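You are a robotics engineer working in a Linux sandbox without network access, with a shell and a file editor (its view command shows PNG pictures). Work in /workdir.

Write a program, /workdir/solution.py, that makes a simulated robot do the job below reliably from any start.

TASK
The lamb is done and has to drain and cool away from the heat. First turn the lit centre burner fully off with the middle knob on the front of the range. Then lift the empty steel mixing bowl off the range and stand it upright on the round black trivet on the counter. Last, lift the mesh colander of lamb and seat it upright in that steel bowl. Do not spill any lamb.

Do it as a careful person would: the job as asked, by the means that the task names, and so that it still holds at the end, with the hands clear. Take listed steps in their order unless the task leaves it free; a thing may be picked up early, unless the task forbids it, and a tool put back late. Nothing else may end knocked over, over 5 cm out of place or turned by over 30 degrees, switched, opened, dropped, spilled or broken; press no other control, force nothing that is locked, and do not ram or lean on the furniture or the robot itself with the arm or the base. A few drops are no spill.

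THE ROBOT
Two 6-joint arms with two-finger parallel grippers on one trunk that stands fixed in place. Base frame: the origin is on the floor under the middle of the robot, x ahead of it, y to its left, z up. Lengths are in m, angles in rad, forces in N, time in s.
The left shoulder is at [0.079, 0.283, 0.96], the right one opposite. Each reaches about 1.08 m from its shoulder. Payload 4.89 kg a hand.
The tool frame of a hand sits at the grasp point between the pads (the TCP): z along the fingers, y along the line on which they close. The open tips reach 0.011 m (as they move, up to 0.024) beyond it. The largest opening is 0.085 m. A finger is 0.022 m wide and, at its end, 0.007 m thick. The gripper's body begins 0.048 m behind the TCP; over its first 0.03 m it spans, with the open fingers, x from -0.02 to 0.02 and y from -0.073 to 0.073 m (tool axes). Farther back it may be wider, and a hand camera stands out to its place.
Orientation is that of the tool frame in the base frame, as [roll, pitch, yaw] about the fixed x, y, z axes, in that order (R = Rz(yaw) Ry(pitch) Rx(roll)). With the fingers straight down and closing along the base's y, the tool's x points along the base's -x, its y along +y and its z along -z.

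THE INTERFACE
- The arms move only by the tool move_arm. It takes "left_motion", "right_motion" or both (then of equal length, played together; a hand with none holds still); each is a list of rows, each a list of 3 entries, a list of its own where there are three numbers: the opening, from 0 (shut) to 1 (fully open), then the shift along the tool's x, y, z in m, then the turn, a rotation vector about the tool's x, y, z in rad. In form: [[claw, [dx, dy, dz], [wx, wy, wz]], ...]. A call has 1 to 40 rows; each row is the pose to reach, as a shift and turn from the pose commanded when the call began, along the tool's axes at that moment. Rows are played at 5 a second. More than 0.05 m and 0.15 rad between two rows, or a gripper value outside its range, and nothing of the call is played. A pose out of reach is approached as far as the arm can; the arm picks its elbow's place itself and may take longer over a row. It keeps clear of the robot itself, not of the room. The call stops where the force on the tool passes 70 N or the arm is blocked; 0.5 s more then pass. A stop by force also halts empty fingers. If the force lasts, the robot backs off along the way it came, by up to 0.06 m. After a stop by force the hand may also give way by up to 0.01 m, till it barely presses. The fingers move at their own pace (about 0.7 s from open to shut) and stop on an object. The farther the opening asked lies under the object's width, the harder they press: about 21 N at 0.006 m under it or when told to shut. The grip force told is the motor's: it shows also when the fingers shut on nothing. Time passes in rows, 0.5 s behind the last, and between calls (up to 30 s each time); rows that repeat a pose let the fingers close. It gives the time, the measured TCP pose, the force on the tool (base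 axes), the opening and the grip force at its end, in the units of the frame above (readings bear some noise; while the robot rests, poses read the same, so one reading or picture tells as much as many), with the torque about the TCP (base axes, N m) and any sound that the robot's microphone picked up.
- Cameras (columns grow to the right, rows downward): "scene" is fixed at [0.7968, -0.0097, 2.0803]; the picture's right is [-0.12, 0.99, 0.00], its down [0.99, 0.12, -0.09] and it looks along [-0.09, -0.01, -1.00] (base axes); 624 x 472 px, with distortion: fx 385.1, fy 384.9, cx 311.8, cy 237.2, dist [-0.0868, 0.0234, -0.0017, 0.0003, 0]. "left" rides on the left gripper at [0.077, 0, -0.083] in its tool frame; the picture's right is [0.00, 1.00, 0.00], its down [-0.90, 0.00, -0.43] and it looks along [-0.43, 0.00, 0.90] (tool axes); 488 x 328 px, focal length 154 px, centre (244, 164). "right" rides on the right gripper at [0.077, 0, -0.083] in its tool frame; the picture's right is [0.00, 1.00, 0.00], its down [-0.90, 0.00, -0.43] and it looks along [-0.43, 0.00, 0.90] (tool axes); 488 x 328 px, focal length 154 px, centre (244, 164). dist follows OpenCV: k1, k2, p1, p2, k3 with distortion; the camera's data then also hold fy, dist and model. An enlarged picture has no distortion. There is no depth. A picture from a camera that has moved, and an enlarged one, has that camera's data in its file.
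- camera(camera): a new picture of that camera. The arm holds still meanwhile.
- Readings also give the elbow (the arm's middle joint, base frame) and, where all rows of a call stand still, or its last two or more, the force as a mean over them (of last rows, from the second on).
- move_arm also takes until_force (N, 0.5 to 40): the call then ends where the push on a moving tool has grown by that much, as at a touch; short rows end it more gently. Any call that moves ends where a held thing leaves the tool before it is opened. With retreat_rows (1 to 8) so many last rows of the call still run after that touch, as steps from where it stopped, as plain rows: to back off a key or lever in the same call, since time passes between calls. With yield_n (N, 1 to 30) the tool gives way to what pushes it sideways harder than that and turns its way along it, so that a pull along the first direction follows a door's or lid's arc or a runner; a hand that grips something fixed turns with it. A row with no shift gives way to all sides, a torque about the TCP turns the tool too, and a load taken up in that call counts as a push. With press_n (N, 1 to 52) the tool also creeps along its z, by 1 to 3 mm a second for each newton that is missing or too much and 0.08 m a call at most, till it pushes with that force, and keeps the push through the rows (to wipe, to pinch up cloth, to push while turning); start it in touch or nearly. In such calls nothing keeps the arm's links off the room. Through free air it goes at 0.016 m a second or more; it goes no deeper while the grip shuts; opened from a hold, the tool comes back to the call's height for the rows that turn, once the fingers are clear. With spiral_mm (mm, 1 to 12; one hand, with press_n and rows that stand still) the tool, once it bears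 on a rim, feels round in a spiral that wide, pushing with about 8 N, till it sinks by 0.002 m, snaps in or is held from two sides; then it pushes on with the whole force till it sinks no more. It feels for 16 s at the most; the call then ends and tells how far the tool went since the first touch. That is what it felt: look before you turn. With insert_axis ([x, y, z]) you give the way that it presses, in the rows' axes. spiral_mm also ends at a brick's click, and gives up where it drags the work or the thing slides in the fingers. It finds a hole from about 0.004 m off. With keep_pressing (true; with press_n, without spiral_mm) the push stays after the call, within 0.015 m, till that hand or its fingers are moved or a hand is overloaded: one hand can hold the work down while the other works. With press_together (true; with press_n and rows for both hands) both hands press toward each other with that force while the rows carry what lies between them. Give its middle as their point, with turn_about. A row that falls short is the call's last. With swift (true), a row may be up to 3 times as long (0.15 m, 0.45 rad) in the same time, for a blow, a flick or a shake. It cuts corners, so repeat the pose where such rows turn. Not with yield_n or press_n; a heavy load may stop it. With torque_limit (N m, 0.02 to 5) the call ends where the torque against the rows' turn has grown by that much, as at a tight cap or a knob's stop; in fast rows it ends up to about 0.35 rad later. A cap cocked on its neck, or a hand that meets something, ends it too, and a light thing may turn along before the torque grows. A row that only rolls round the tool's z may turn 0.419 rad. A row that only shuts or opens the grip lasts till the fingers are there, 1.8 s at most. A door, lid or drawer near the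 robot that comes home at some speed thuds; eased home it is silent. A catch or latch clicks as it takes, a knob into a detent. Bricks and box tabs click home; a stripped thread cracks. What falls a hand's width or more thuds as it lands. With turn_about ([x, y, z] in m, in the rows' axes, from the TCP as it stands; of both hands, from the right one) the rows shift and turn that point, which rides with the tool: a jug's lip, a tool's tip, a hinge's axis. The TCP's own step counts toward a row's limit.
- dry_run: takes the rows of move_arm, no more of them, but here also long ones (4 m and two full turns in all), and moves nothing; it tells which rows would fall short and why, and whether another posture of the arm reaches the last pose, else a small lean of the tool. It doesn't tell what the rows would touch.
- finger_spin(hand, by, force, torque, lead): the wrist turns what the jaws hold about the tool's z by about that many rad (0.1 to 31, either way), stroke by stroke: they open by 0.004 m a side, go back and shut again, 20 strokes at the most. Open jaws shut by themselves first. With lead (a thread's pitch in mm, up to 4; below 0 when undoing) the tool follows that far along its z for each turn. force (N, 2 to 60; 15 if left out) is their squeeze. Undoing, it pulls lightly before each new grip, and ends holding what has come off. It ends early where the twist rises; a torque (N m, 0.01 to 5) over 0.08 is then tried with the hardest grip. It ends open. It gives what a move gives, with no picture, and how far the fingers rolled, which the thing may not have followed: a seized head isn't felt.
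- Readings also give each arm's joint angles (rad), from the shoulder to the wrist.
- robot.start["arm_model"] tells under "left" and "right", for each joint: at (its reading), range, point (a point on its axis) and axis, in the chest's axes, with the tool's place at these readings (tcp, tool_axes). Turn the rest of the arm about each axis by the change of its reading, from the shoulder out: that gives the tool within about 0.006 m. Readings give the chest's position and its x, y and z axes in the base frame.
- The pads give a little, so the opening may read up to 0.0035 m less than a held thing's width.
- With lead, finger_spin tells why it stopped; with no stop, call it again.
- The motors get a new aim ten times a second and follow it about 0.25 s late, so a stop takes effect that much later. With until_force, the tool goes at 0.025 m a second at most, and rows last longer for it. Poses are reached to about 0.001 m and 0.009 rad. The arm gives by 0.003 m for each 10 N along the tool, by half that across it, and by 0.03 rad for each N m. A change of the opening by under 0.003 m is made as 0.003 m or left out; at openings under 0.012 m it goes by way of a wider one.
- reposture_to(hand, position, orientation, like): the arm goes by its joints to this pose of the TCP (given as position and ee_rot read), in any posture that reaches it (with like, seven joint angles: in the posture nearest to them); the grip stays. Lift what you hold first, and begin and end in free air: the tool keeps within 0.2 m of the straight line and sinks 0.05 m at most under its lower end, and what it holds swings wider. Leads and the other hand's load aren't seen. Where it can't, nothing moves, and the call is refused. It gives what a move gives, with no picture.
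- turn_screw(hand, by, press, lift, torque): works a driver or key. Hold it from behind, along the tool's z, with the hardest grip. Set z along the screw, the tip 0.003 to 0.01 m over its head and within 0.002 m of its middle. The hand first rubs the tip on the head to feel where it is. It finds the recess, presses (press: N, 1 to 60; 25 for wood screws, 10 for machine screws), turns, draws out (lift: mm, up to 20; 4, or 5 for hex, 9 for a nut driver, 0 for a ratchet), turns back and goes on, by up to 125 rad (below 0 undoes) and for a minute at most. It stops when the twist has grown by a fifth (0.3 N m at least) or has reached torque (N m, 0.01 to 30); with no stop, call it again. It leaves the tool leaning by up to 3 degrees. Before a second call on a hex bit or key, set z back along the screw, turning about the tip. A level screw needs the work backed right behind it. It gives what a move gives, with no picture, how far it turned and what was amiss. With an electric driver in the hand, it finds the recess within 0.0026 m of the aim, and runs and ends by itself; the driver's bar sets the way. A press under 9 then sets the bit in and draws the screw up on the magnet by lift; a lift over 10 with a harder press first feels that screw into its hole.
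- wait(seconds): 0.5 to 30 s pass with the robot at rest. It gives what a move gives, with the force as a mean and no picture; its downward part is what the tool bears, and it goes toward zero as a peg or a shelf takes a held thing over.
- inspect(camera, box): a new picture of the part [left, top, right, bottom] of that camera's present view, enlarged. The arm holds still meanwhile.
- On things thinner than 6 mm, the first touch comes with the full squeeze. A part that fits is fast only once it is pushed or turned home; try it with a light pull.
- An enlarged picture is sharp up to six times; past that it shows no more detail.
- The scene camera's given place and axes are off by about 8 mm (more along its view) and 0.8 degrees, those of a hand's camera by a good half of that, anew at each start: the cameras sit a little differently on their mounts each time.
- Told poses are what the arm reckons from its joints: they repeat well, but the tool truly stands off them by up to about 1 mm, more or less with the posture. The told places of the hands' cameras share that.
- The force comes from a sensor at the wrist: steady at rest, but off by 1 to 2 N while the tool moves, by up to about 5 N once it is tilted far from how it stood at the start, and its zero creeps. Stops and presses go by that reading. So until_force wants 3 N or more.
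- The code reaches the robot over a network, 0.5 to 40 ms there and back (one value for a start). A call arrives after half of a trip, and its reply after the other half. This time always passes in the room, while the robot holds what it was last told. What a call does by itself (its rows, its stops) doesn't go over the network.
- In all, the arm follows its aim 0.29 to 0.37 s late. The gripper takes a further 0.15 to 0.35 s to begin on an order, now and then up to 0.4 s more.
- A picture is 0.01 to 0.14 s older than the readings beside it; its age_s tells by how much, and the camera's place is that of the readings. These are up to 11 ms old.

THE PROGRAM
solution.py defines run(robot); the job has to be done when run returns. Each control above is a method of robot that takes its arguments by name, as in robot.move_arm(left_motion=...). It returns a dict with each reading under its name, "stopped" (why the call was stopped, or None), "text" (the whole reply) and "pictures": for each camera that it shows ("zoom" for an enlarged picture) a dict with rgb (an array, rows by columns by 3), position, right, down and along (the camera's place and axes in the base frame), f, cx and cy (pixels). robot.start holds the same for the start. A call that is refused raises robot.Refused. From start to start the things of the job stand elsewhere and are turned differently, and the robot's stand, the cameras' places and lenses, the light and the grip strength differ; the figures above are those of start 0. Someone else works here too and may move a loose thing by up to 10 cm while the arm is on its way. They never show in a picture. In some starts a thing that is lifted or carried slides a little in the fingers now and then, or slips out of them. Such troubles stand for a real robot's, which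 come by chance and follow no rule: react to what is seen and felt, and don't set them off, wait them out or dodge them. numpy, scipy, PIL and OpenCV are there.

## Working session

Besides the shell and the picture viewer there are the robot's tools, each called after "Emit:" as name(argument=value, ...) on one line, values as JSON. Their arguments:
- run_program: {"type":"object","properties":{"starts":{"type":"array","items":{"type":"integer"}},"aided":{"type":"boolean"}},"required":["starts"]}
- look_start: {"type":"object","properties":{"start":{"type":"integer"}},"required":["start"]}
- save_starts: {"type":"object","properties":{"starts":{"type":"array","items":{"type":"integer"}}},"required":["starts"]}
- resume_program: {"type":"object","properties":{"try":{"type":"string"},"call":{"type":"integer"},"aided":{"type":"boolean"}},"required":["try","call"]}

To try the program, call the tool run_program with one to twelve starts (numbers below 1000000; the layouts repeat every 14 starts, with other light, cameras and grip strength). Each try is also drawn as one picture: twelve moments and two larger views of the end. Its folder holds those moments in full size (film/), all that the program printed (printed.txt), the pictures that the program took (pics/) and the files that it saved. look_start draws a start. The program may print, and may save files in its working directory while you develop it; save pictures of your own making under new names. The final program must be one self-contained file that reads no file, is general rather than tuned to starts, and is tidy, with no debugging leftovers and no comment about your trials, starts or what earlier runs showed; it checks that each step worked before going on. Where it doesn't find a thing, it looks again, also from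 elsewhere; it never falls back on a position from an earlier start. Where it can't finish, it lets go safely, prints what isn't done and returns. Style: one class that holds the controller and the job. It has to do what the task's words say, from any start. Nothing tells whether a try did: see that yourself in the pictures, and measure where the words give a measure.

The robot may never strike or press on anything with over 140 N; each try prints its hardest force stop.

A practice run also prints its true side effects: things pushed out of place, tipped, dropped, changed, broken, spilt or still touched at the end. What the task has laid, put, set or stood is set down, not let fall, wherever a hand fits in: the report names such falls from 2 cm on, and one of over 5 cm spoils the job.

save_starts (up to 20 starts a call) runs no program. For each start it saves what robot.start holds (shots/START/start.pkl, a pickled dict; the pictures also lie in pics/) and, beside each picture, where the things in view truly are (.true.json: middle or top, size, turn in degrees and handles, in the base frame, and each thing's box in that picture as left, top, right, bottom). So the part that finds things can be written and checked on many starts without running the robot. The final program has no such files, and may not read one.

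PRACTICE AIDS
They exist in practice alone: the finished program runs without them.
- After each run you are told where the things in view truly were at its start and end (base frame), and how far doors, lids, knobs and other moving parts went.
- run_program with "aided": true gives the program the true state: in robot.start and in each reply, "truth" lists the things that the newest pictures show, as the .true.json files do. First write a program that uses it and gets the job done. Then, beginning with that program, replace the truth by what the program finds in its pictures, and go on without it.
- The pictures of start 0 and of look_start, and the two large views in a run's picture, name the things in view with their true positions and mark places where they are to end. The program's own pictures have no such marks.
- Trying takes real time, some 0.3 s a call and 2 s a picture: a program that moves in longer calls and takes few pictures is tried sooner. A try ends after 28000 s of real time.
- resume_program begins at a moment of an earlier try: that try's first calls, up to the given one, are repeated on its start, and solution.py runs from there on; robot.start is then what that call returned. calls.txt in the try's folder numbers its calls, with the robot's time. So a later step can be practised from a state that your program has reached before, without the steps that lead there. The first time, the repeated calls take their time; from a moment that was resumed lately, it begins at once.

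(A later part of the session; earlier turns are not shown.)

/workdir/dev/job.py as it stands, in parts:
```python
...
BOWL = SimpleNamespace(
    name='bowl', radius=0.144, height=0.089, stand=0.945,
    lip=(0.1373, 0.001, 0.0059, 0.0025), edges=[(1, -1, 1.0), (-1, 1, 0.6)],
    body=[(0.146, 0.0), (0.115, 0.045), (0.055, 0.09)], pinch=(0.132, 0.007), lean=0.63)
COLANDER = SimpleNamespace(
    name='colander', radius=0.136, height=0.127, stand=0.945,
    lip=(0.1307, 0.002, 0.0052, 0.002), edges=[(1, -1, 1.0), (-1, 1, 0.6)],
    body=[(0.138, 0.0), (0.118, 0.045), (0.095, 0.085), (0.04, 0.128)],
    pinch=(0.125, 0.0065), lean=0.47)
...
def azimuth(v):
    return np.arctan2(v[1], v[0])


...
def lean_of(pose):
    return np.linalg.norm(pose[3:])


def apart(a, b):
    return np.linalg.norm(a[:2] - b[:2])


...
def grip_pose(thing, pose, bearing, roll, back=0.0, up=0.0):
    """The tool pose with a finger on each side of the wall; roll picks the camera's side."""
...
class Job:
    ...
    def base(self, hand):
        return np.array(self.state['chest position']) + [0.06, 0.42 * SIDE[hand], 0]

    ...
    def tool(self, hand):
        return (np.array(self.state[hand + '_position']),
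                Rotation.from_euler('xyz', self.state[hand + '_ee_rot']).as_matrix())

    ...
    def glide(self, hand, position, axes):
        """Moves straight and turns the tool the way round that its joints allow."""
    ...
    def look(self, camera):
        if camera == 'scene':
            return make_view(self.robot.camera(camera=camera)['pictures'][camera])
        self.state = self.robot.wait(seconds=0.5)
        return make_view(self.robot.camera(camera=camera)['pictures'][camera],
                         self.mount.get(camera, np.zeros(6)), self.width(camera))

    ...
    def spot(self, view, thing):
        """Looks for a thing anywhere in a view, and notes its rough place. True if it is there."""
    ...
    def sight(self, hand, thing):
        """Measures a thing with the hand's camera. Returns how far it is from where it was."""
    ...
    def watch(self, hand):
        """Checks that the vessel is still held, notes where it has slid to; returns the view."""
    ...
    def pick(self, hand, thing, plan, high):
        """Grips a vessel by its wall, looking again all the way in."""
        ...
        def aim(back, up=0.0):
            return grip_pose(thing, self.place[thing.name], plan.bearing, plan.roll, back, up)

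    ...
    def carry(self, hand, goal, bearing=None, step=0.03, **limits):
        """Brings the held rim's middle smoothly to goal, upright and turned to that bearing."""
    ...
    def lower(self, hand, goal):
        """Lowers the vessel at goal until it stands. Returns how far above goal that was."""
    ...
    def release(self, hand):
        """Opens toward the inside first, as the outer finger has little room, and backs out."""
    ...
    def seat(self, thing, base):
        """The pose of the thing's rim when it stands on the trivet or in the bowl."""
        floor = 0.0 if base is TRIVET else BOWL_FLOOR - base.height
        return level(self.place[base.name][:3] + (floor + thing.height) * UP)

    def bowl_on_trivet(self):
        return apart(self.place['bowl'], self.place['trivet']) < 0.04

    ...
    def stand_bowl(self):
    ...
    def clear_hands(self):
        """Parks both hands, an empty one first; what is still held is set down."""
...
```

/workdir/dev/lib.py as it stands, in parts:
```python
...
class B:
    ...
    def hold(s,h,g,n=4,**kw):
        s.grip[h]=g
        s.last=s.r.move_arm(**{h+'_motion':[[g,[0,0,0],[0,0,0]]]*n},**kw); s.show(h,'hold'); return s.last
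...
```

```bash
cd /workdir; sed -n 520,1030p dev/job.py
```

```text
            raise RuntimeError(f'the {hand} arm fell short')
        return False

    def move(self, hand, position, axes=None, step=0.04, **limits):
        now = self.tool(hand)
        end = position, now[1] if axes is None else axes
        return self.follow(hand, straight(now, end, step), **limits)

    def glide(self, hand, position, axes):
        """Moves straight and turns the tool the way round that its joints allow."""
        now, q = self.tool(hand), np.array(self.state[hand + '_joint angles'])
        goal = self.joints(hand, position, axes, self.flipped(hand))
        if goal is None:
            raise RuntimeError(f'a pose is out of reach of the {hand} arm')
        poses = [now]
        for t in (0.25, 0.5, 0.75, 1):
            poses += straight(poses[-1], (now[0] + (position - now[0]) * t,
                                          self.tool_axes(hand, q + (goal - q) * t)))
        self.follow(hand, poses[1:])

    def reposture(self, hand, position, axes, flipped):
        with warnings.catch_warnings():
            warnings.simplefilter('ignore')
            orientation = Rotation.from_matrix(axes).as_euler('xyz')
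        self.state = self.robot.reposture_to(
            hand=hand, position=position.tolist(), orientation=orientation.tolist(),
            like=self.joints(hand, position, axes, flipped).tolist())

    def set_claw(self, hand, claw):
        self.claw[hand] = claw
        self.follow(hand, [self.tool(hand)] * 3)

    def facing_pose(self, hand):
        """In free air before the chest, facing the range: here the wrist is turned over."""
        return np.array([0.5, 0.25 * SIDE[hand], 1.2]), frame(-heading(self.front) - 0.5 * UP, UP)

    def park(self, hand):
        """Takes the empty hand back along its fingers, up, and out of the way."""
        rest = np.array([0.4, 0.47 * SIDE[hand], 1.27]), frame(-UP, heading(np.pi))
        position, axes = self.tool(hand)
        if position[2] < 1.14:
            self.claw[hand] = max(self.claw[hand], 0.26)
            self.set_claw(hand, self.claw[hand])
            self.move(hand, position - 0.08 * axes[:, 2], step=0.02)
        if self.flipped(hand):
            self.glide(hand, *self.facing_pose(hand))
            self.reposture(hand, *rest, False)
        elif np.linalg.norm(position - rest[0]) > 0.01:
            position = self.tool(hand)[0]
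            if position[2] < 1.17:
                self.move(hand, np.r_[position[:2], 1.18])
            self.glide(hand, *rest)

    # Looking

    def look(self, camera):
        if camera == 'scene':
            return make_view(self.robot.camera(camera=camera)['pictures'][camera])
        self.state = self.robot.wait(seconds=0.5)
        return make_view(self.robot.camera(camera=camera)['pictures'][camera],
                         self.mount.get(camera, np.zeros(6)), self.width(camera))

    def zoom(self, hand, view, point, half):
        """An enlarged view about a point; view is the hand's present one."""
        size, half = np.array(view.grey.shape[::-1]), np.array([half, half * 2 // 3])
        middle = np.clip(project(view, point)[0], half, size - half).astype(int)
        reply = self.robot.inspect(camera=hand, box=np.r_[middle - half, middle + half].tolist())
        return make_view(reply['pictures']['zoom'], self.mount[hand])

    def lookout(self, hand, direction):
        """A tool pose above everything that looks down and outward from the arm's base."""
        out = heading(direction)
        return self.base(hand) + 0.58 * out + 0.27 * UP, frame(out - UP, -UP)

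    def calibrate(self, hand, thing):
        """Measures how the hand's camera sits, by turning it about while it looks at a thing."""
        if hand in self.mount:
            return
        position, axes = self.lookout(hand, azimuth(self.place[thing.name][:3] - self.base(hand)))
        views = []
        for turn, shift in [((0, 0, 0), (0, 0)), ((0.5, 0, 0), (1, 0)), ((0, 0.25, 1.2), (0, 1)),
                            ((0, 0.35, 0), (0, -1)), ((-0.5, 0, 0), (-1, 0)),
                            ((0, -0.25, -1.2), (-1, -1)), ((0, -0.35, 0), (1, 1))]:
            eye = position + axes @ (CAMERA + 0.04 * np.r_[shift, 0])
            self.glide(hand, eye - axes @ turned(turn) @ CAMERA, axes @ turned(turn))
            views.append(self.look(hand))
        self.mount[hand] = find_mount(views)
        self.glide(hand, position, axes)

    def overviews(self):
        """Views of the whole workplace, from one place after another."""
        yield self.look('scene')
        free = [hand for hand in SIDE if not self.hold[hand]]
        for hand in free:
            self.park(hand)
        yield self.look('scene')
        for hand in free:
            for direction in (-0.3, 0.3, 0.8):
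                self.glide(hand, *self.lookout(hand, SIDE[hand] * direction))
                yield self.look(hand)
            self.park(hand)

    def note(self, view, thing, pose):
        if thing is COLANDER and (self.handles is None or apart(pose, self.place[thing.name]) > 0.04):
            self.handles = find_handles(view, pose)
        self.place[thing.name] = pose

    def spot(self, view, thing):
        """Looks for a thing anywhere in a view, and notes its rough place. True if it is there."""
        believed = self.place.get(thing.name, level([0, 0, thing.stand + thing.height]))
        pose = find_rim(view, thing, [level([0.6, 0, believed[2]])], 1.1, 2 * UPRIGHT_PLAY)
        if pose is None and thing.name in self.place:
            pose = find_near(view, thing, believed)
        if pose is not None:
            self.note(view, thing, pose)
            self.place[thing.name][2] = believed[2]
        return pose is not None

    def survey(self, thing):
        if not any(self.spot(view, thing) for view in self.overviews()):
            raise RuntimeError(f'the {thing.name} was not found')

    def need(self, *things):
        for thing in things:
            if thing.name not in self.place:
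                self.survey(thing)

    def sight(self, hand, thing):
        """Measures a thing with the hand's camera. Returns how far it is from where it was."""
        view, believed = self.look(hand), self.place[thing.name]
        pose = find_near(view, thing, believed, bool(self.hold[OTHER[hand]]))
        if pose is None:
            self.park(hand)
            self.survey(thing)
            raise RuntimeError(f'the {thing.name} was not where it had been')
        self.note(view, thing, pose)
        return apart(pose, believed)

    # Handling a vessel

    def held_pose(self, hand):
        position, axes = self.tool(hand)
        hold = self.hold[hand]
        top = axes @ hold.top
        return np.r_[position + axes @ hold.middle, top[:2] / np.sinc(np.arccos(top[2]) / np.pi)]

    def held_bearing(self, hand):
        return azimuth(self.tool(hand)[0] - self.held_pose(hand)[:3])

    def note_hold(self, hand, pose):
        position, axes = self.tool(hand)
        self.hold[hand].middle = axes.T @ (pose[:3] - position)
        self.hold[hand].top = axes.T @ rim_axes(pose)[:, 2]

    def check_hold(self, hand):
        if self.hold[hand] and self.width(hand) < 0.003:
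            thing = self.hold[hand].thing
            self.place[thing.name] = level([*self.held_pose(hand)[:2], thing.stand + thing.height])
            self.hold[hand] = None
            raise RuntimeError(f'the {thing.name} slipped out of the fingers')

    def bears(self, hand):
        """True if the hand feels the weight of what it holds."""
        return self.hold[hand].empty - self.state[hand + '_force'][2] > 1.5

    def watch(self, hand):
        """Checks that the vessel is still held, notes where it has slid to; returns the view."""
        view = self.look(hand)
        self.check_hold(hand)
        hold, believed = self.hold[hand], self.held_pose(hand)
        pose, score = fit_held(view, hold.thing, believed, self.tool(hand))
        if score > max(0.4, rim_scores(view, hold.thing, believed[None], 1)[0] + 0.15):
            self.note_hold(hand, pose)
        self.place[hold.thing.name] = self.held_pose(hand)
        if score < 0.3 and not hold.going_back:
            raise RuntimeError(f'the {hold.thing.name} has swung in the fingers')
        return view

    def clear_of_handles(self, bearing):
        return self.handles is None or abs(np.sin(bearing - self.handles)) > np.sin(HANDLE_BERTH)

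    def pick(self, hand, thing, plan, high):
        """Grips a vessel by its wall, looking again all the way in."""
        if plan.ease <= 0:
            raise RuntimeError(f'no arm can carry the {thing.name} from where it is')
        self.tried.append((hand, thing.name, plan.bearing, plan.roll))
        nested = thing is COLANDER and apart(self.place['colander'], self.place['bowl']) < 0.1
        self.claw[hand] = 0.3 if nested else 0.5

        def aim(back, up=0.0):
            return grip_pose(thing, self.place[thing.name], plan.bearing, plan.roll, back, up)

        for up in (0.09, 0.0, 0.0, 0.0):
            self.glide(hand, *aim(0.07, up))
            moved = self.sight(hand, thing)
            if moved > 0.06 or (thing is COLANDER and not self.clear_of_handles(plan.bearing)):
                raise RuntimeError(f'the {thing.name} does not stand as it did')
            if not up and moved < 0.008:
                break
        self.move(hand, *aim(0.07))
        self.move(hand, *aim(0.0), until_force=4)
        if np.linalg.norm(self.tool(hand)[0] - aim(0.0)[0]) > 0.008:
            raise RuntimeError(f'the fingers met the {thing.name} too early')
        empty = self.robot.wait(seconds=0.5)[hand + '_force'][2]
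        self.set_claw(hand, 0)
        origin = self.place[thing.name]
        pose, score = fit_held(self.look(hand), thing, origin, self.tool(hand))
        if not 0.005 < self.width(hand) < 0.016 or score < 0.4:
            self.release(hand)
            raise RuntimeError(f'the fingers did not close well on the {thing.name}')
        self.hold[hand] = SimpleNamespace(thing=thing, roll=plan.roll, high=high, empty=empty,
                                          origin=level(origin), bearing=plan.bearing,
                                          going_back=False)
        self.note_hold(hand, pose)

    def carry(self, hand, goal, bearing=None, step=0.03, **limits):
        """Brings the held rim's middle smoothly to goal, upright and turned to that bearing."""
        (position, axes), now = self.tool(hand), self.held_pose(hand)
        spin = 0.0 if bearing is None else wrap(bearing - self.held_bearing(hand))
        righting = np.r_[now[4], -now[3], 0] * (lean_of(now) > 0.04)
        twist = Rotation.from_matrix(turned(spin * UP) @ turned(righting)).as_rotvec()
        shift = goal[:3] - now[:3]
        count = int(1.5 * max(np.linalg.norm(shift) / step, np.linalg.norm(twist) / 0.08)) + 2
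        t = np.arange(1, count + 1) / count
        touched = self.follow(hand, [
            (now[:3] + shift * s + turned(twist * s) @ (position - now[:3]), turned(twist * s) @ axes)
            for s in t * t * (3 - 2 * t)], **limits)
        if self.hold[hand].thing is COLANDER and self.handles is not None:
            self.handles += spin
        return touched

    def lift(self, hand):
        """Raises the gripped vessel a little, checks the grip, and goes on to carrying height."""
        hold = self.hold[hand]
        position = self.tool(hand)[0]
        before = self.held_pose(hand)
        self.move(hand, position + 0.015 * UP, step=0.005)
        self.watch(hand)
        if not self.bears(hand) or lean_of(self.held_pose(hand)) > lean_of(before) + 0.12:
            raise RuntimeError(f'the {hold.thing.name} did not come up well in the grip')
        clear = self.held_pose(hand)[:3] + 0.02 * heading(self.front)
        self.carry(hand, np.r_[clear[:2], hold.high], step=0.015)
        self.watch(hand)
        best, axes = grip_pose(hold.thing, self.held_pose(hand), self.held_bearing(hand), hold.roll)
        if not self.bears(hand) or (best - self.tool(hand)[0]) @ axes[:, 2] > 0.013:
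            raise RuntimeError(f'the {hold.thing.name} has slid too far toward the fingertips')

    def travel(self, hand, goal, bearing):
        """Carries the vessel above goal in short legs, checking it after each; returns the view."""
        hold, start, first = self.hold[hand], self.held_pose(hand), self.held_bearing(hand)
        legs = int(apart(start, goal) / 0.22) + 1
        for t in np.arange(1, legs + 1) / legs:
            middle = np.r_[start[:2] + (goal[:2] - start[:2]) * t, hold.high]
            self.carry(hand, middle, first + wrap(bearing - first) * t)
            view = self.watch(hand)
            if not self.bears(hand):
                raise RuntimeError(f'the {hold.thing.name} has sagged onto something')
        return view

    def lower(self, hand, goal):
        """Lowers the vessel at goal until it stands. Returns how far above goal that was."""
        self.carry(hand, np.r_[goal[:2], self.held_pose(hand)[2]])
        if not self.carry(hand, goal[:3] + 0.015 * UP, until_force=3.5):
            self.watch(hand)
            self.carry(hand, goal[:3] + 0.012 * UP)
            self.move(hand, self.tool(hand)[0] - 0.045 * UP, step=0.002, until_force=3.5)
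        self.place[self.hold[hand].thing.name] = self.held_pose(hand)
        return self.held_pose(hand)[2] - goal[2]

    def release(self, hand):
        """Opens toward the inside first, as the outer finger has little room, and backs out."""
        self.hold[hand] = None
        position, axes = self.tool(hand)
        inward, back = np.sign(axes[2, 1]) * axes[:, 1], -axes[:, 2]
        self.claw[hand] = min(1.0, (self.width(hand) + 0.006) / 0.085)
        self.follow(hand, [(position + min(0.001 * k, 0.0025) * inward, axes) for k in range(5)])
        self.move(hand, position + 0.0025 * inward + 0.015 * back, step=0.005)
        self.set_claw(hand, 0.32)
        self.move(hand, position + 0.075 * back, step=0.015)
        self.move(hand, position + 0.075 * back + 0.09 * UP)

    def seat(self, thing, base):
        """The pose of the thing's rim when it stands on the trivet or in the bowl."""
        floor = 0.0 if base is TRIVET else BOWL_FLOOR - base.height
        return level(self.place[base.name][:3] + (floor + thing.height) * UP)

    def bowl_on_trivet(self):
        return apart(self.place['bowl'], self.place['trivet']) < 0.04

    def deliver(self, hand, base):
        """Sets the held vessel down on its base, which is looked for again from just above."""
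        hold = self.hold[hand]
        thing = hold.thing
        for _ in range(TRIES):
            believed, goal = self.place[base.name], self.seat(thing, base)
            plan = self.plan(hand, thing, hold.origin, goal, hold.high, [(hold.bearing, hold.roll)])
            if plan.ease <= 0:
                raise RuntimeError(f'the {base.name} is out of reach')
            view = self.travel(hand, goal, plan.end)
            mask_out(view, thing, self.held_pose(hand))
            found = find_rim(view, base, [believed], 0.13, SIDEWAYS_PLAY)
            if found is None:
                self.travel(hand, hold.origin, hold.bearing)
                self.survey(base)
                continue
            self.place[base.name] = found
            if base is BOWL and not self.bowl_on_trivet():
                raise RuntimeError('the bowl is no longer on the trivet')
            if apart(found, believed) < 0.02:
                if -0.01 < self.lower(hand, self.seat(thing, base)) < 0.02:
                    break
                self.carry(hand, np.r_[self.held_pose(hand)[:2], hold.high], step=0.015)
        else:
            raise RuntimeError(f'the {thing.name} could not be set down on the {base.name}')
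        self.release(hand)
        self.sight(hand, thing)
        pose, goal = self.place[thing.name], self.seat(thing, base)
        if apart(pose, goal) > 0.025 or abs(pose[2] - goal[2]) > 0.02 or lean_of(pose) > 0.12:
            raise RuntimeError(f'the {thing.name} does not stand well on the {base.name}')

    def put_back(self, hand):
        """Stands the held vessel where it was taken from, or, if it can't go there, where it is."""
        hold = self.hold[hand]
        self.state = self.robot.wait(seconds=0.5)
        if hold.going_back or not self.bears(hand):
            hold.origin[:2] = self.held_pose(hand)[:2]
        hold.going_back = True
        if apart(self.held_pose(hand), hold.origin) > 0.04:
            self.carry(hand, np.r_[self.held_pose(hand)[:2], hold.high], step=0.015)
            self.travel(hand, hold.origin, hold.bearing)
        self.lower(hand, hold.origin)
        self.release(hand)

    # The job

    def find_knobs(self, hand, guess):
        """Finds the row of knobs from above and before it, and then from other places."""
        inward, left = heading(guess[3]), heading(guess[3] + np.pi / 2)
        for back, aside in ((0.25, 0), (0.28, 0.1), (0.28, -0.1)):
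            self.glide(hand, guess[:3] - back * inward + aside * left + 0.16 * UP,
                       frame(inward - 0.1 * UP, UP))
            view = self.look(hand)
            lines = [line for along in (-0.28, 0, 0.28) for line in red_marks(
                self.zoom(hand, view, guess[:3] + along * left + MARK_RISE * UP, 72))]
            row = find_knob_row(lines, guess)
            if row is not None:
                return fit_knob_row(lines, row), lines
        raise RuntimeError('the knobs were not found')

    def face_knob(self, hand, row):
        """Returns a wide and an enlarged view of the middle knob from close by."""
        self.move(hand, row[:3] - 0.15 * heading(row[3]) + 0.02 * UP, frame(heading(row[3]), UP))
        view = self.look(hand)
        return view, self.zoom(hand, view, row[:3], 60)

    def twist(self, hand):
        """The torque on the resting tool about its own axis."""
        self.state = self.robot.wait(seconds=0.5)
        return self.tool(hand)[1][:, 2] @ self.state[hand + '_torque']

    def turn_to_stop(self, hand, angle):
        """Grips the knob and turns it clockwise by about angle. True once it is on its stop."""
        slack = self.twist(hand)
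        self.set_claw(hand, 0)
        if not 0.009 < self.width(hand) < 0.02:
            raise RuntimeError('the fingers did not close on the knob')
        position, axes = self.tool(hand)
        if angle > 0.2:
            self.move(hand, position, axes @ turned([0, 0, angle - 0.1]), torque_limit=0.4)
        for _ in range(20):
            if slack - self.twist(hand) > 0.25:
                return True
            position, axes = self.tool(hand)
            self.move(hand, position, axes @ turned([0, 0, 0.02]))
        return False

    def turn_burner_off(self):
        hand = 'left'
        self.need(BOWL, COLANDER)
        bowl, colander = self.place['bowl'][:3], self.place['colander'][:3]
        middle, across = (bowl + colander) / 2, np.cross(UP, colander - bowl)
        self.front = azimuth(across if across @ middle < 0 else -across)
        self.free_spots = [bowl]
        self.park('right')
        self.calibrate(hand, COLANDER)
        self.park(hand)
        self.reposture(hand, *self.facing_pose(hand), True)
        guess = middle + 0.15 * heading(self.front)
        row, lines = self.find_knobs(hand, np.r_[guess[:2], BOWL.stand - 0.11, self.front + np.pi])
        close = self.face_knob(hand, row)[1]
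        row = fit_knob_row(lines + 3 * red_marks(close), row)
        self.front = wrap(row[3] + np.pi)

        inward, angle = heading(row[3]), bar_angle(close, row)
        axes = turned(-(angle - 0.05) * inward) @ frame(inward, UP)
        self.claw[hand] = 0.45
        self.move(hand, row[:3] - 0.13 * inward, axes)
        self.move(hand, row[:3] - 0.075 * inward, axes)
        self.move(hand, row[:3] - 0.052 * inward, axes, until_force=5)
        at_stop = self.turn_to_stop(hand, angle)
        self.set_claw(hand, 0.45)
        self.move(hand, row[:3] - 0.1 * inward)
        wide, close = self.face_knob(hand, row)
        if not at_stop or abs(bar_angle(close, row)) > 0.1 or flame_area(wide, row) > 0.04:
            raise RuntimeError('the burner is not fully off')

    def stand_bowl(self):
        hand = 'right'
        self.need(TRIVET)
        self.calibrate(hand, BOWL)
        high = BOWL.stand + BOWL.height + 0.05
        grips = list(itertools.product(self.front + np.radians(np.arange(-60, 61, 20)), (1, -1)))

        def route():
            return self.plan(hand, BOWL, self.place['bowl'], self.seat(BOWL, TRIVET), high, grips)

        if apart(self.place['bowl'], self.place['trivet']) > BOWL.radius + TRIVET.radius:
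            plan, goal = route(), self.seat(BOWL, TRIVET)
            self.glide(hand, *grip_pose(BOWL, goal, plan.end, plan.roll, 0.07, 0.09))
            self.sight(hand, TRIVET)
        self.pick(hand, BOWL, route(), high)
        if len(self.free_spots) == 1:
            self.free_spots.insert(0, self.place['bowl'][:3])
        self.lift(hand)
        self.deliver(hand, TRIVET)

    def hand_over(self, high):
        """The left hand brings the colander low over where the bowl stood; the right takes it."""
        half = np.radians(36)
        start, goal = self.place['colander'], self.seat(COLANDER, BOWL)
        bearings = self.front - half + np.radians(np.arange(-45, 46, 15))
        grips = [(b, -1) for b in bearings
                 if self.clear_of_handles(b) and self.clear_of_handles(b + 2 * half)]
        options = []
        for shift, spot in itertools.product((0.01, 0.04, 0.07), self.free_spots):
            meeting = level(np.r_[spot[:2], COLANDER.stand + COLANDER.height + 0.012]
                            + shift * heading(self.front))
            give = self.plan('left', COLANDER, start, meeting, high, grips, [self.front - half])
            take = self.plan('right', COLANDER, meeting, goal, high, [(self.front + half, 1)])
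            options.append((min(give.ease, take.ease, 0.12), meeting, give, take))
        _, meeting, give, take = max(options, key=lambda option: option[0])
        self.pick('left', COLANDER, give, high - 0.01)
        self.lift('left')
        self.travel('left', meeting, give.end)
        self.carry('left', meeting, until_force=3.5)
        self.watch('left')
        self.pick('right', COLANDER, take, high)
        self.release('left')
        self.park('left')
        self.watch('right')

    def seat_colander(self):
        if not self.bowl_on_trivet():
            self.stand_bowl()
            self.clear_hands()
        self.handles = None
        self.spot(self.look('scene'), COLANDER)
        high = self.place['bowl'][2] + 0.028 + COLANDER.height
        bearings = filter(self.clear_of_handles, self.front + np.radians(np.arange(-45, 46, 15)))
        grips = list(itertools.product(bearings, (1, -1)))
        for hand in ('right', 'left'):
            plan = self.plan(hand, COLANDER, self.place['colander'], self.seat(COLANDER, BOWL),
                             high, grips)
            if plan.ease > 0.2:
                self.pick(hand, COLANDER, plan, high)
                break
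        else:
            hand = 'right'
            self.hand_over(high)
        self.lift(hand)
        self.deliver(hand, BOWL)

    def clear_hands(self):
        """Parks both hands, an empty one first; what is still held is set down."""
        if all(self.hold.values()):
            self.hold['right'] = None
        for hand in sorted(('right', 'left'), key=lambda hand: bool(self.hold[hand])):
            for _ in range(3):
                try:
                    if self.hold[hand]:
                        self.put_back(hand)
                    self.park(hand)
                    break
                except (RuntimeError, self.robot.Refused) as trouble:
                    print(f'While clearing the {hand} hand: {trouble}')

    def attempt(self, step):
        for _ in range(TRIES):
            try:
                step()
                return True
            except (RuntimeError, self.robot.Refused) as trouble:
                print(f'Setback: {trouble}')
            finally:
                self.clear_hands()
        return False

    def run(self):
        steps = [(self.turn_burner_off, 'turning the centre burner off'),
                 (self.stand_bowl, 'standing the bowl on the trivet'),
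                 (self.seat_colander, 'seating the colander in the bowl')]
        view = self.look('scene')
        for thing in (BOWL, COLANDER, TRIVET):
            self.spot(view, thing)
        for k, (step, _) in enumerate(steps):
            if not self.attempt(step):
                print('Not done: ' + '; '.join(words for _, words in steps[k:]))
                return
        print('Done: the burner is off, and the colander sits in the bowl on the trivet.')
```

```bash
cd /workdir; cat dev/build.sh dev/tail.py dev/h_drop.py; ls; ls runs 2>/dev/null | tail -5
```

```text
#!/bin/bash
# usage: dev/build.sh [hookfile]
cd /workdir
python - "$@" <<'PY'
import sys
t=open('dev/tail.py').read()
if len(sys.argv)>1: t=t.replace('#HOOK',open(sys.argv[1]).read())
open('solution.py','w').write(open('dev/job.py').read()+t)
compile(open('solution.py').read(),'solution.py','exec')
PY


# ---------------- development only ----------------
import pickle as _pickle, sys as _sys, traceback as _tb, time as _time
np.set_printoptions(precision=4, suppress=True, linewidth=200)
_DBG = open('dbg.txt', 'w'); _LOG = []; _T = {}; _N = [0]
_NAME = {'bowl': 'steel mixing bowl', 'colander': 'mesh colander', 'trivet': 'trivet'}
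def _p(*a): print(*a, file=_DBG, flush=True)
def _chain():
    f = _sys._getframe(2); out = []
    while f:
        if isinstance(f.f_locals.get('self'), Job) and f.f_code.co_name not in ('run', 'attempt', 'w', 'look', 'follow'): out.append(f.f_code.co_name)
        f = f.f_back
    return '>'.join(out[::-1])
class _Robot:
    def __init__(s, r): s._r = r; s.start = r.start; s.Refused = r.Refused; s.last = r.start; s._truth(r.start)
    def _truth(s, r):
        for t in r.get('truth') or []: _T[t['name']] = t
    def __getattr__(s, name):
        def call(**k):
            r = getattr(s._r, name)(**k); s._truth(r); _N[0] += 1; ch = _chain()
            if name in ('camera', 'inspect'):
                pic = r['pictures']['zoom' if name == 'inspect' else k['camera']]
                _LOG.append(dict(n=_N[0], tag=ch, cam=k['camera'], zoom=name == 'inspect', pic=pic, truth=dict(_T), state={a: b for a, b in s.last.items() if a not in ('pictures', 'truth', 'text')}))
                _p('#%d t=%.1f pic %d %s %s' % (_N[0], s.last['time_s'], len(_LOG) - 1, k['camera'], ch))
            else:
                s.last = r
                for h in SIDE:
                    if h + '_motion' in k and (r['stopped'] or 'sound' in r['text'].lower() or 'heard' in r['text'].lower()):
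                        _p('#%d t=%.1f STOP' % (_N[0], r['time_s']), ch, h, r['stopped'], r[h + '_position'], r[h + '_force'], r[h + '_grip_width'], [l for l in r['text'].split('\n') if 'sound' in l.lower() or 'heard' in l.lower()])
            return r
        return call
def _err(thing, pose):
    t = _T.get(_NAME[thing.name])
    if pose is None: return 'None'
    txt = '%s lean %.1f' % (pose[:3], np.degrees(lean_of(pose)))
    if t: txt += ' ERR %s (tilt %s)' % (((pose[:3] - rim_axes(pose)[:, 2] * thing.height / 2 - t['centre']) * 1000).round(1), t['tilt'])
    return txt
def _wrap(name, show):
    f = globals()[name]
    def w(*a, **k):
        r = f(*a, **k); _p('    ', name, show(r, *a, **k)); return r
    globals()[name] = w
_sc = lambda v, th, p: '' if p is None else ' score %.2f' % rim_scores(v, th, p[None])[0]
_wrap('find_rim', lambda r, v, th, g, *a: '%s n=%d %s' % (th.name, len(g), _err(th, r)) + _sc(v, th, r))
_wrap('find_near', lambda r, v, th, *a: '%s %s' % (th.name, _err(th, r)) + _sc(v, th, r))
_wrap('fit_held', lambda r, v, th, b, t: '%s %s score %.2f; believed%s shift %s' % (th.name, _err(th, r[0]), r[1], _sc(v, th, b), ((r[0] - b) * 1000).round(0)))
_wrap('find_handles', lambda r, *a: r and round(np.degrees(r)))
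_wrap('find_mount', lambda r, *a: (r * 1000).round(1))
_wrap('fit_knob_row', lambda r, *a: '%s %s' % (r, _T.get('centre burner knob', {}).get('pivot')))
_wrap('bar_angle', lambda r, *a: round(np.degrees(r)))
_wrap('flame_area', lambda r, *a: round(r, 3))
def _wrapm(name, show):
    f = getattr(Job, name)
    def w(self, *a, **k):
        r = f(self, *a, **k); _p('    ', name, show(self, r, *a, **k)); return r
    setattr(Job, name, w)
_wrapm('watch', lambda s, r, h: '%s F %s T %s w %.4f g %s -> %s' % (h, s.state[h + '_force'], s.state[h + '_torque'], s.width(h), s.state[h + '_grasp_force'], _err(s.hold[h].thing, s.held_pose(h))))
_wrapm('lower', lambda s, r, h, g: 'miss %.4f F %s' % (r, s.state[h + '_force']))
_wrapm('pick', lambda s, r, h, th, pl, hi: '%s %s ease %.2f bearing %.0f roll %d end %.0f w %.4f empty %.1f' % (h, th.name, pl.ease, np.degrees(wrap(pl.bearing - s.front)), pl.roll, np.degrees(wrap(pl.end - s.front)), s.width(h), s.hold[h].empty))
_wrapm('twist', lambda s, r, h: '%.3f F %s w %.4f knob %s' % (r, s.state[h + '_force'], s.width(h), _T.get('centre burner knob', {}).get('now')))
#HOOK
def run(robot):
    t0 = _time.process_time(); job = Job(_Robot(robot))
    try:
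        job.run()
    except Exception:
        print(_tb.format_exc()[-900:])
    finally:
        _p('END t=%.1f cpu %.1f' % (job.state['time_s'], _time.process_time() - t0))
        _pickle.dump(dict(log=_LOG, mount=job.mount), open('log.pkl', 'wb'))
_M={0.7068: ('bowl', 1), 0.7915: ('bowl', 2), 0.8691: ('bowl', 3), 0.8754: ('bowl', 4), 0.6961: ('colander', 1), 0.9121: ('colander', 2), 0.398: ('colander', 'low'), 0.7948: ('colander', 'redo'), 0.7451: ('colander', 3), 0.8054: ('bowl', 'redo'), 0.5903: ('colander', 'top'), 0.7712: ('colander', 6)}

_cnt={}; _done=[]
def _case(self): return _M[round(float(self.robot.start['pictures']['scene']['position'][0]),4)]
def _drop(self,hand):
    _done.append(1); print('DROP',_case(self),self.held_pose(hand)); _p('DROP')
    self.robot.move_arm(**{hand+'_motion':[[0.3,[0,0,0],[0,0,0]]]*5})
    self.robot.move_arm(**{hand+'_motion':[[0.3,[0,0,-0.03],[0,0,0]]]*2+[[0.0,[0,0,-0.03],[0,0,0]]]*4})
_watch=Job.watch
def watch(self,hand):
    n=self.hold[hand].thing.name; _cnt[n]=_cnt.get(n,0)+1
    if not _done and _case(self)==(n,_cnt[n]): _drop(self,hand)
    if not _done and _case(self)==(n,'low') and 'lower' in _chain(): _drop(self,hand)
    return _watch(self,hand)
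Job.watch=watch
_lower=Job.lower
def lower(self,hand,goal):
    if not _done and _case(self)==(self.hold[hand].thing.name,'top'): _drop(self,hand)
    return _lower(self,hand,goal)
Job.lower=lower
_del=Job.deliver
def deliver(self,hand,base):
    n=self.hold[hand].thing.name
    _del(self,hand,base)
    if not _done and _case(self)==(n,'redo'): _done.append(1); raise RuntimeError('FORCED redo '+n)
Job.deliver=deliver
dev
pics
runs
shots
solution.py
start0
030_start30007
030_start30008
030_start30009
030_start30010
030_start30011
```

```bash
cd /workdir; for s in 30006 30007 30010; do echo == $s; cat runs/030_start$s/printed.txt | head -30; grep -n -A60 "DROP" runs/030_start$s/dbg.txt | cut -c1-200 | head -50; done
```

```text
== 30006
DROP ('colander', 'low') [ 0.7133 -0.3838  1.0847 -0.0106 -0.0131]
Setback: the colander does not stand well on the bowl
Setback: the fingers did not close well on the colander
Setback: the fingers did not close well on the colander
Setback: the fingers met the colander too early
Setback: the fingers met the colander too early
Not done: seating the colander in the bowl
131:DROP
132-#198 t=273.7 pic 51 right seat_colander>deliver>deliver>lower>lower>watch>watch
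133-     fit_held colander [ 0.6992 -0.3821  1.0899] lean 7.8 ERR [-19.4   1.1  19. ] (tilt 3) score 0.65; believed score 0.16 shift [ -0.   6. -22. 151.  13.]
134-     watch right F [-0.7, -0.7, -0.5] T [0.16, -0.2, -0.05] w 0.0139 g 22.6 -> [ 0.6992 -0.3821  1.0899] lean 7.8 ERR [-19.4   1.1  19. ] (tilt 3)
135-#200 t=276.8 STOP seat_colander>deliver>deliver>lower>lower>move right stopped in row 5 (right hand): the force on the tool changed by as much as was asked; the commanded pose now lies on the row'
136-     lower miss 0.0089 F [1.0, -0.4, 0.2]
137-#207 t=285.7 pic 52 right seat_colander>deliver>deliver>sight
138-     find_rim colander n=1 [ 0.7104 -0.3768  1.0992] lean 0.2 ERR [-27.5  -3.   25.7] (tilt 8) score 0.58
139-     find_near colander [ 0.7111 -0.3767  1.0999] lean 0.0 ERR [-26.9  -2.7  26.4] (tilt 8) score 0.60
140-#209 t=290.5 pic 53 scene seat_colander
141-     find_rim colander n=1 [ 0.7354 -0.3717  1.0898] lean 0.0 ERR [-2.6  2.3 16.3] (tilt 8) score 0.50
142-     find_handles None
143-#212 t=297.5 pic 54 right seat_colander>pick>sight
144-     find_rim colander n=1 [ 0.7172 -0.3662  1.0995] lean 0.0 ERR [-20.8   7.8  26. ] (tilt 8) score 0.58
145-     find_near colander [ 0.7174 -0.3662  1.0993] lean 0.0 ERR [-20.6   7.8  25.8] (tilt 8) score 0.58
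146-     find_handles None
147-#215 t=300.6 pic 55 right seat_colander>pick>sight
148-     find_rim colander n=1 [ 0.6996 -0.3596  1.0993] lean 0.0 ERR [-38.4  14.4  25.8] (tilt 8) score 0.48
149-     find_near colander [ 0.6997 -0.3596  1.0993] lean 0.0 ERR [-38.3  14.4  25.8] (tilt 8) score 0.48
150-     find_handles None
151-#218 t=303.6 pic 56 right seat_colander>pick>sight
152-     find_rim colander n=1 [ 0.6885 -0.3563  1.1025] lean 0.0 ERR [-49.5  17.7  29. ] (tilt 8) score 0.49
153-     find_near colander [ 0.6885 -0.3563  1.1025] lean 0.0 ERR [-49.5  17.7  29. ] (tilt 8) score 0.49
154-     find_handles None
155-#221 t=306.8 pic 57 right seat_colander>pick>sight
156-     find_rim colander n=1 [ 0.6828 -0.3547  1.1051] lean 0.0 ERR [-55.2  19.3  31.6] (tilt 8) score 0.48
157-     find_near colander [ 0.6827 -0.3547  1.1052] lean 0.0 ERR [-55.3  19.3  31.7] (tilt 8) score 0.48
158-     find_handles None
159-#227 t=315.4 pic 58 right seat_colander>pick
160-     fit_held colander [ 0.6829 -0.362   1.1029] lean 4.5 ERR [-56.1  16.9  29.6] (tilt 8) score 0.48; believed score 0.23 shift [  0.  -7.  -2.  15. -77.]
161-#234 t=327.0 pic 59 scene seat_colander
162-     find_rim colander n=1 [ 0.7331 -0.3697  1.0945] lean 0.0 ERR [-4.9  4.3 21. ] (tilt 8) score 0.50
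163-     find_handles None
164-#237 t=333.5 pic 60 right seat_colander>pick>sight
165-     find_rim colander n=1 [ 0.719  -0.3812  1.1017] lean 0.0 ERR [-19.   -7.2  28.2] (tilt 8) score 0.54
166-     find_near colander [ 0.719  -0.3812  1.1017] lean 0.0 ERR [-19.   -7.2  28.2] (tilt 8) score 0.54
167-     find_handles None
168-#240 t=336.6 pic 61 right seat_colander>pick>sight
169-     find_rim colander n=1 [ 0.7075 -0.3875  1.1022] lean 0.0 ERR [-30.5 -13.5  28.7] (tilt 8) score 0.53
170-     find_near colander [ 0.7075 -0.3874  1.1021] lean 0.0 ERR [-30.5 -13.4  28.6] (tilt 8) score 0.54
171-     find_handles None
172-#243 t=339.7 pic 62 right seat_colander>pick>sight
173-     find_rim colander n=1 [ 0.7205 -0.3823  1.0916] lean 0.0 ERR [-17.5  -8.3  18.1] (tilt 8) score 0.52
174-     find_near colander [ 0.7207 -0.3821  1.0915] lean 0.0 ERR [-17.3  -8.1  18. ] (tilt 8) score 0.52
175-     find_handles None
176-#246 t=342.8 pic 63 right seat_colander>pick>sight
177-     find_rim colander n=1 [ 0.7212 -0.3824  1.0918] lean 0.0 ERR [-16.8  -8.4  18.3] (tilt 8) score 0.54
178-     find_near colander [ 0.7212 -0.3824  1.0918] lean 0.0 ERR [-16.8  -8.4  18.3] (tilt 8) score 0.54
179-     find_handles None
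180-#248 t=347.8 STOP seat_colander>pick>move right stopped in row 2 (right hand): the force on the tool changed by as much as was asked; the commanded pose now lies on the row's line, as far along as
== 30007
Setback: FORCED redo colander
Setback: the fingers met the colander too early
Setback: the fingers met the colander too early
Setback: the fingers met the colander too early
Setback: the colander has slid too far toward the fingertips
Not done: seating the colander in the bowl
== 30010
DROP ('colander', 'top') [ 0.754  -0.4585  1.1812 -0.0195 -0.0244]
Setback: the right arm fell short
While clearing the right hand: the colander slipped out of the fingers
Setback: the fingers met the colander too early
Setback: the fingers met the colander too early
Setback: the fingers did not close well on the colander
Setback: the fingers met the colander too early
Not done: seating the colander in the bowl
131:DROP
132-#198 t=279.0 STOP clear_hands>put_back>lower>lower>carry right stopped in row 7 (right hand): the force on the tool changed by as much as was asked; the commanded pose now lies on the row's line, 
133-#203 t=287.4 pic 51 scene seat_colander
134-     find_rim colander n=1 [ 0.7285 -0.4684  1.0728] lean 0.0 ERR [3.5 2.6 3.3] (tilt 0) score 0.63
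135-     find_handles None
136-#206 t=294.2 pic 52 right seat_colander>pick>sight
137-     find_rim colander n=1 [ 0.7253 -0.4696  1.0702] lean 0.0 ERR [0.3 1.4 0.7] (tilt 0) score 0.72
138-     find_near colander [ 0.7255 -0.4696  1.07  ] lean 0.0 ERR [0.5 1.4 0.5] (tilt 0) score 0.72
139-     find_handles None
140-#209 t=297.3 pic 53 right seat_colander>pick>sight
141-     find_rim colander n=1 [ 0.7244 -0.4686  1.0713] lean 0.0 ERR [-0.6  2.4  1.8] (tilt 0) score 0.62
142-     find_near colander [ 0.724  -0.4683  1.0714] lean 0.0 ERR [-1.   2.7  1.9] (tilt 0) score 0.60
143-     find_handles None
144-#211 t=302.0 STOP seat_colander>pick>move right stopped in row 2 (right hand): the force on the tool changed by as much as was asked; the commanded pose now lies on the row's line, as far along as
145-#216 t=309.7 pic 54 scene seat_colander
146-     find_rim colander n=1 [ 0.7287 -0.469   1.0717] lean 0.0 ERR [3.7 2.  2.2] (tilt 0) score 0.63
147-     find_handles None
148-#219 t=316.6 pic 55 right seat_colander>pick>sight
149-     find_rim colander n=1 [ 0.7249 -0.4725  1.0703] lean 0.0 ERR [-0.1 -1.5  0.8] (tilt 0) score 0.72
150-     find_near colander [ 0.7249 -0.4725  1.0703] lean 0.0 ERR [-0.1 -1.5  0.8] (tilt 0) score 0.72
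151-     find_handles None
152-#222 t=319.6 pic 56 right seat_colander>pick>sight
153-     find_rim colander n=1 [ 0.7189 -0.4743  1.0732] lean 0.0 ERR [-6.1 -3.3  3.7] (tilt 0) score 0.73
154-     find_near colander [ 0.7189 -0.4743  1.0732] lean 0.0 ERR [-6.1 -3.3  3.7] (tilt 0) score 0.73
155-     find_handles None
156-#224 t=324.5 STOP seat_colander>pick>move right stopped in row 2 (right hand): the force on the tool changed by as much as was asked; the commanded pose now lies on the row's line, as far along as
157-#229 t=332.4 pic 57 scene seat_colander
158-     find_rim colander n=1 [ 0.7299 -0.4724  1.0672] lean 0.0 ERR [ 3.9 -0.4 -2.3] (tilt 0) score 0.63
159-     find_handles None
160-#232 t=338.4 pic 58 right seat_colander>pick>sight
161-     find_rim colander n=1 [ 0.7261 -0.4683  1.0709] lean 0.0 ERR [0.1 3.7 1.4] (tilt 0) score 0.65
162-     find_near colander [ 0.7257 -0.4694  1.0721] lean 0.0 ERR [-0.3  2.6  2.6] (tilt 0) score 0.64
163-     find_handles None
164-#235 t=341.6 pic 59 right seat_colander>pick>sight
165-     find_rim colander n=1 [ 0.7169 -0.4645  1.0747] lean 0.0 ERR [-9.1  7.5  5.2] (tilt 0) score 0.62
166-     find_near colander [ 0.7169 -0.4645  1.0747] lean 0.0 ERR [-9.1  7.5  5.2] (tilt 0) score 0.62
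167-     find_handles None
168-#238 t=344.7 pic 60 right seat_colander>pick>sight
169-     find_rim colander n=1 [ 0.7249 -0.4677  1.0716] lean 0.0 ERR [-1.1  4.3  2.1] (tilt 0) score 0.61
170-     find_near colander [ 0.725  -0.4678  1.0716] lean 0.0 ERR [-1.   4.2  2.1] (tilt 0) score 0.61
171-     find_handles None
172-#241 t=347.8 pic 61 right seat_colander>pick>sight
173-     find_rim colander n=1 [ 0.7169 -0.4647  1.0744] lean 0.0 ERR [-9.1  7.3  4.9] (tilt 0) score 0.62
174-     find_near colander [ 0.7169 -0.4647  1.0744] lean 0.0 ERR [-9.1  7.3  4.9] (tilt 0) score 0.61
175-     find_handles None
176-#247 t=360.9 pic 62 right seat_colander>pick
177-     fit_held colander [ 0.718  -0.4687  1.0781] lean 3.9 ERR [-7.9  1.4 -4.3] (tilt 8) score -0.02; believed score 0.22 shift [  1.  -4.   4. -66.  15.]
178-#254 t=371.7 pic 63 scene seat_colander
179-     find_rim colander n=1 [ 0.7263 -0.4697  1.0684] lean 0.0 ERR [ 4.3 -0.7 -1.1] (tilt 0) score 0.62
180-     find_handles 69
```

```bash
cd /workdir; cp dev/job.py dev/job_v3.py; python - <<'PY'
s=open('dev/job.py').read()
s=s.replace("""        self.release(hand)
        self.sight(hand, thing)
        pose, goal = self.place[thing.name], self.seat(thing, base)
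        if apart(pose, goal) > 0.025 or abs(pose[2] - goal[2]) > 0.02 or lean_of(pose) > 0.12:
            raise RuntimeError(f'the {thing.name} does not stand well on the {base.name}')
""","""        self.release(hand)
        if not self.stands_on(hand, thing, base):
            raise RuntimeError(f'the {thing.name} does not stand well on the {base.name}')
""")
s=s.replace("""    def deliver(self, hand, base):
""","""    def colander_in_bowl(self):
        return apart(self.place['colander'], self.place['bowl']) < 0.1

    def stands_on(self, hand, thing, base):
        \"\"\"True if the hand's camera shows the thing upright in the middle of its base.\"\"\"
        self.sight(hand, thing)
        pose, goal = self.place[thing.name], self.seat(thing, base)
        return apart(pose, goal) < 0.028 and abs(pose[2] - goal[2]) < 0.02 and lean_of(pose) < 0.1

    def deliver(self, hand, base):
""")
s=s.replace("""        nested = thing is COLANDER and apart(self.place['colander'], self.place['bowl']) < 0.1
""","""        nested = thing is COLANDER and self.colander_in_bowl()
""")
s=s.replace("""        if np.linalg.norm(self.tool(hand)[0] - aim(0.0)[0]) > 0.008:
""","""        if np.linalg.norm(self.tool(hand)[0] - aim(0.0)[0]) > (0.018 if nested else 0.008):
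""")
s=s.replace("""    def seat_colander(self):
        if not self.bowl_on_trivet():
            self.stand_bowl()
            self.clear_hands()
        self.handles = None
        self.spot(self.look('scene'), COLANDER)
        high = self.place['bowl'][2] + 0.028 + COLANDER.height
        bearings = filter(self.clear_of_handles, self.front + np.radians(np.arange(-45, 46, 15)))
        grips = list(itertools.product(bearings, (1, -1)))
        for hand in ('right', 'left'):
            plan = self.plan(hand, COLANDER, self.place['colander'], self.seat(COLANDER, BOWL),
                             high, grips)
""","""    def colander_grips(self, middle, spread):
        bearings = middle + np.radians(np.arange(-spread, spread + 1, 15))
        return list(itertools.product(filter(self.clear_of_handles, bearings), (1, -1)))

    def straighten(self):
        \"\"\"Looks at a colander that is in the bowl; if it leans, rights it by its high side.\"\"\"
        hand, goal = 'right', self.seat(COLANDER, BOWL)
        high = goal[2] + 0.02
        plan = self.plan(hand, COLANDER, goal, goal, high, self.colander_grips(self.front, 45))
        self.glide(hand, *grip_pose(COLANDER, goal, plan.bearing, plan.roll, 0.07, 0.09))
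        if self.stands_on(hand, COLANDER, BOWL):
            return
        pose = self.place['colander']
        for spread in (30, 60, 90, 180):
            grips = self.colander_grips(azimuth(-pose[3:]), spread)
            plan = self.plan(hand, COLANDER, pose, goal, high, grips)
            if plan.ease > 0.1:
                break
        self.pick(hand, COLANDER, plan, high)
        self.hold[hand].origin = goal
        self.carry(hand, np.r_[goal[:2], high], step=0.005)
        self.watch(hand)
        self.lower(hand, goal)
        self.release(hand)
        if not self.stands_on(hand, COLANDER, BOWL):
            raise RuntimeError('the colander still leans in the bowl')

    def seat_colander(self):
        if not self.bowl_on_trivet():
            self.stand_bowl()
            self.clear_hands()
        self.handles = None
        self.spot(self.look('scene'), COLANDER)
        if self.colander_in_bowl():
            self.straighten()
            return
        high = self.place['bowl'][2] + 0.028 + COLANDER.height
        for hand in ('right', 'left'):
            plan = self.plan(hand, COLANDER, self.place['colander'], self.seat(COLANDER, BOWL),
                             high, self.colander_grips(self.front, 45))
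""")
open('dev/job.py','w').write(s)
PY
dev/build.sh dev/h_drop.py
```

```text
(no output)
```

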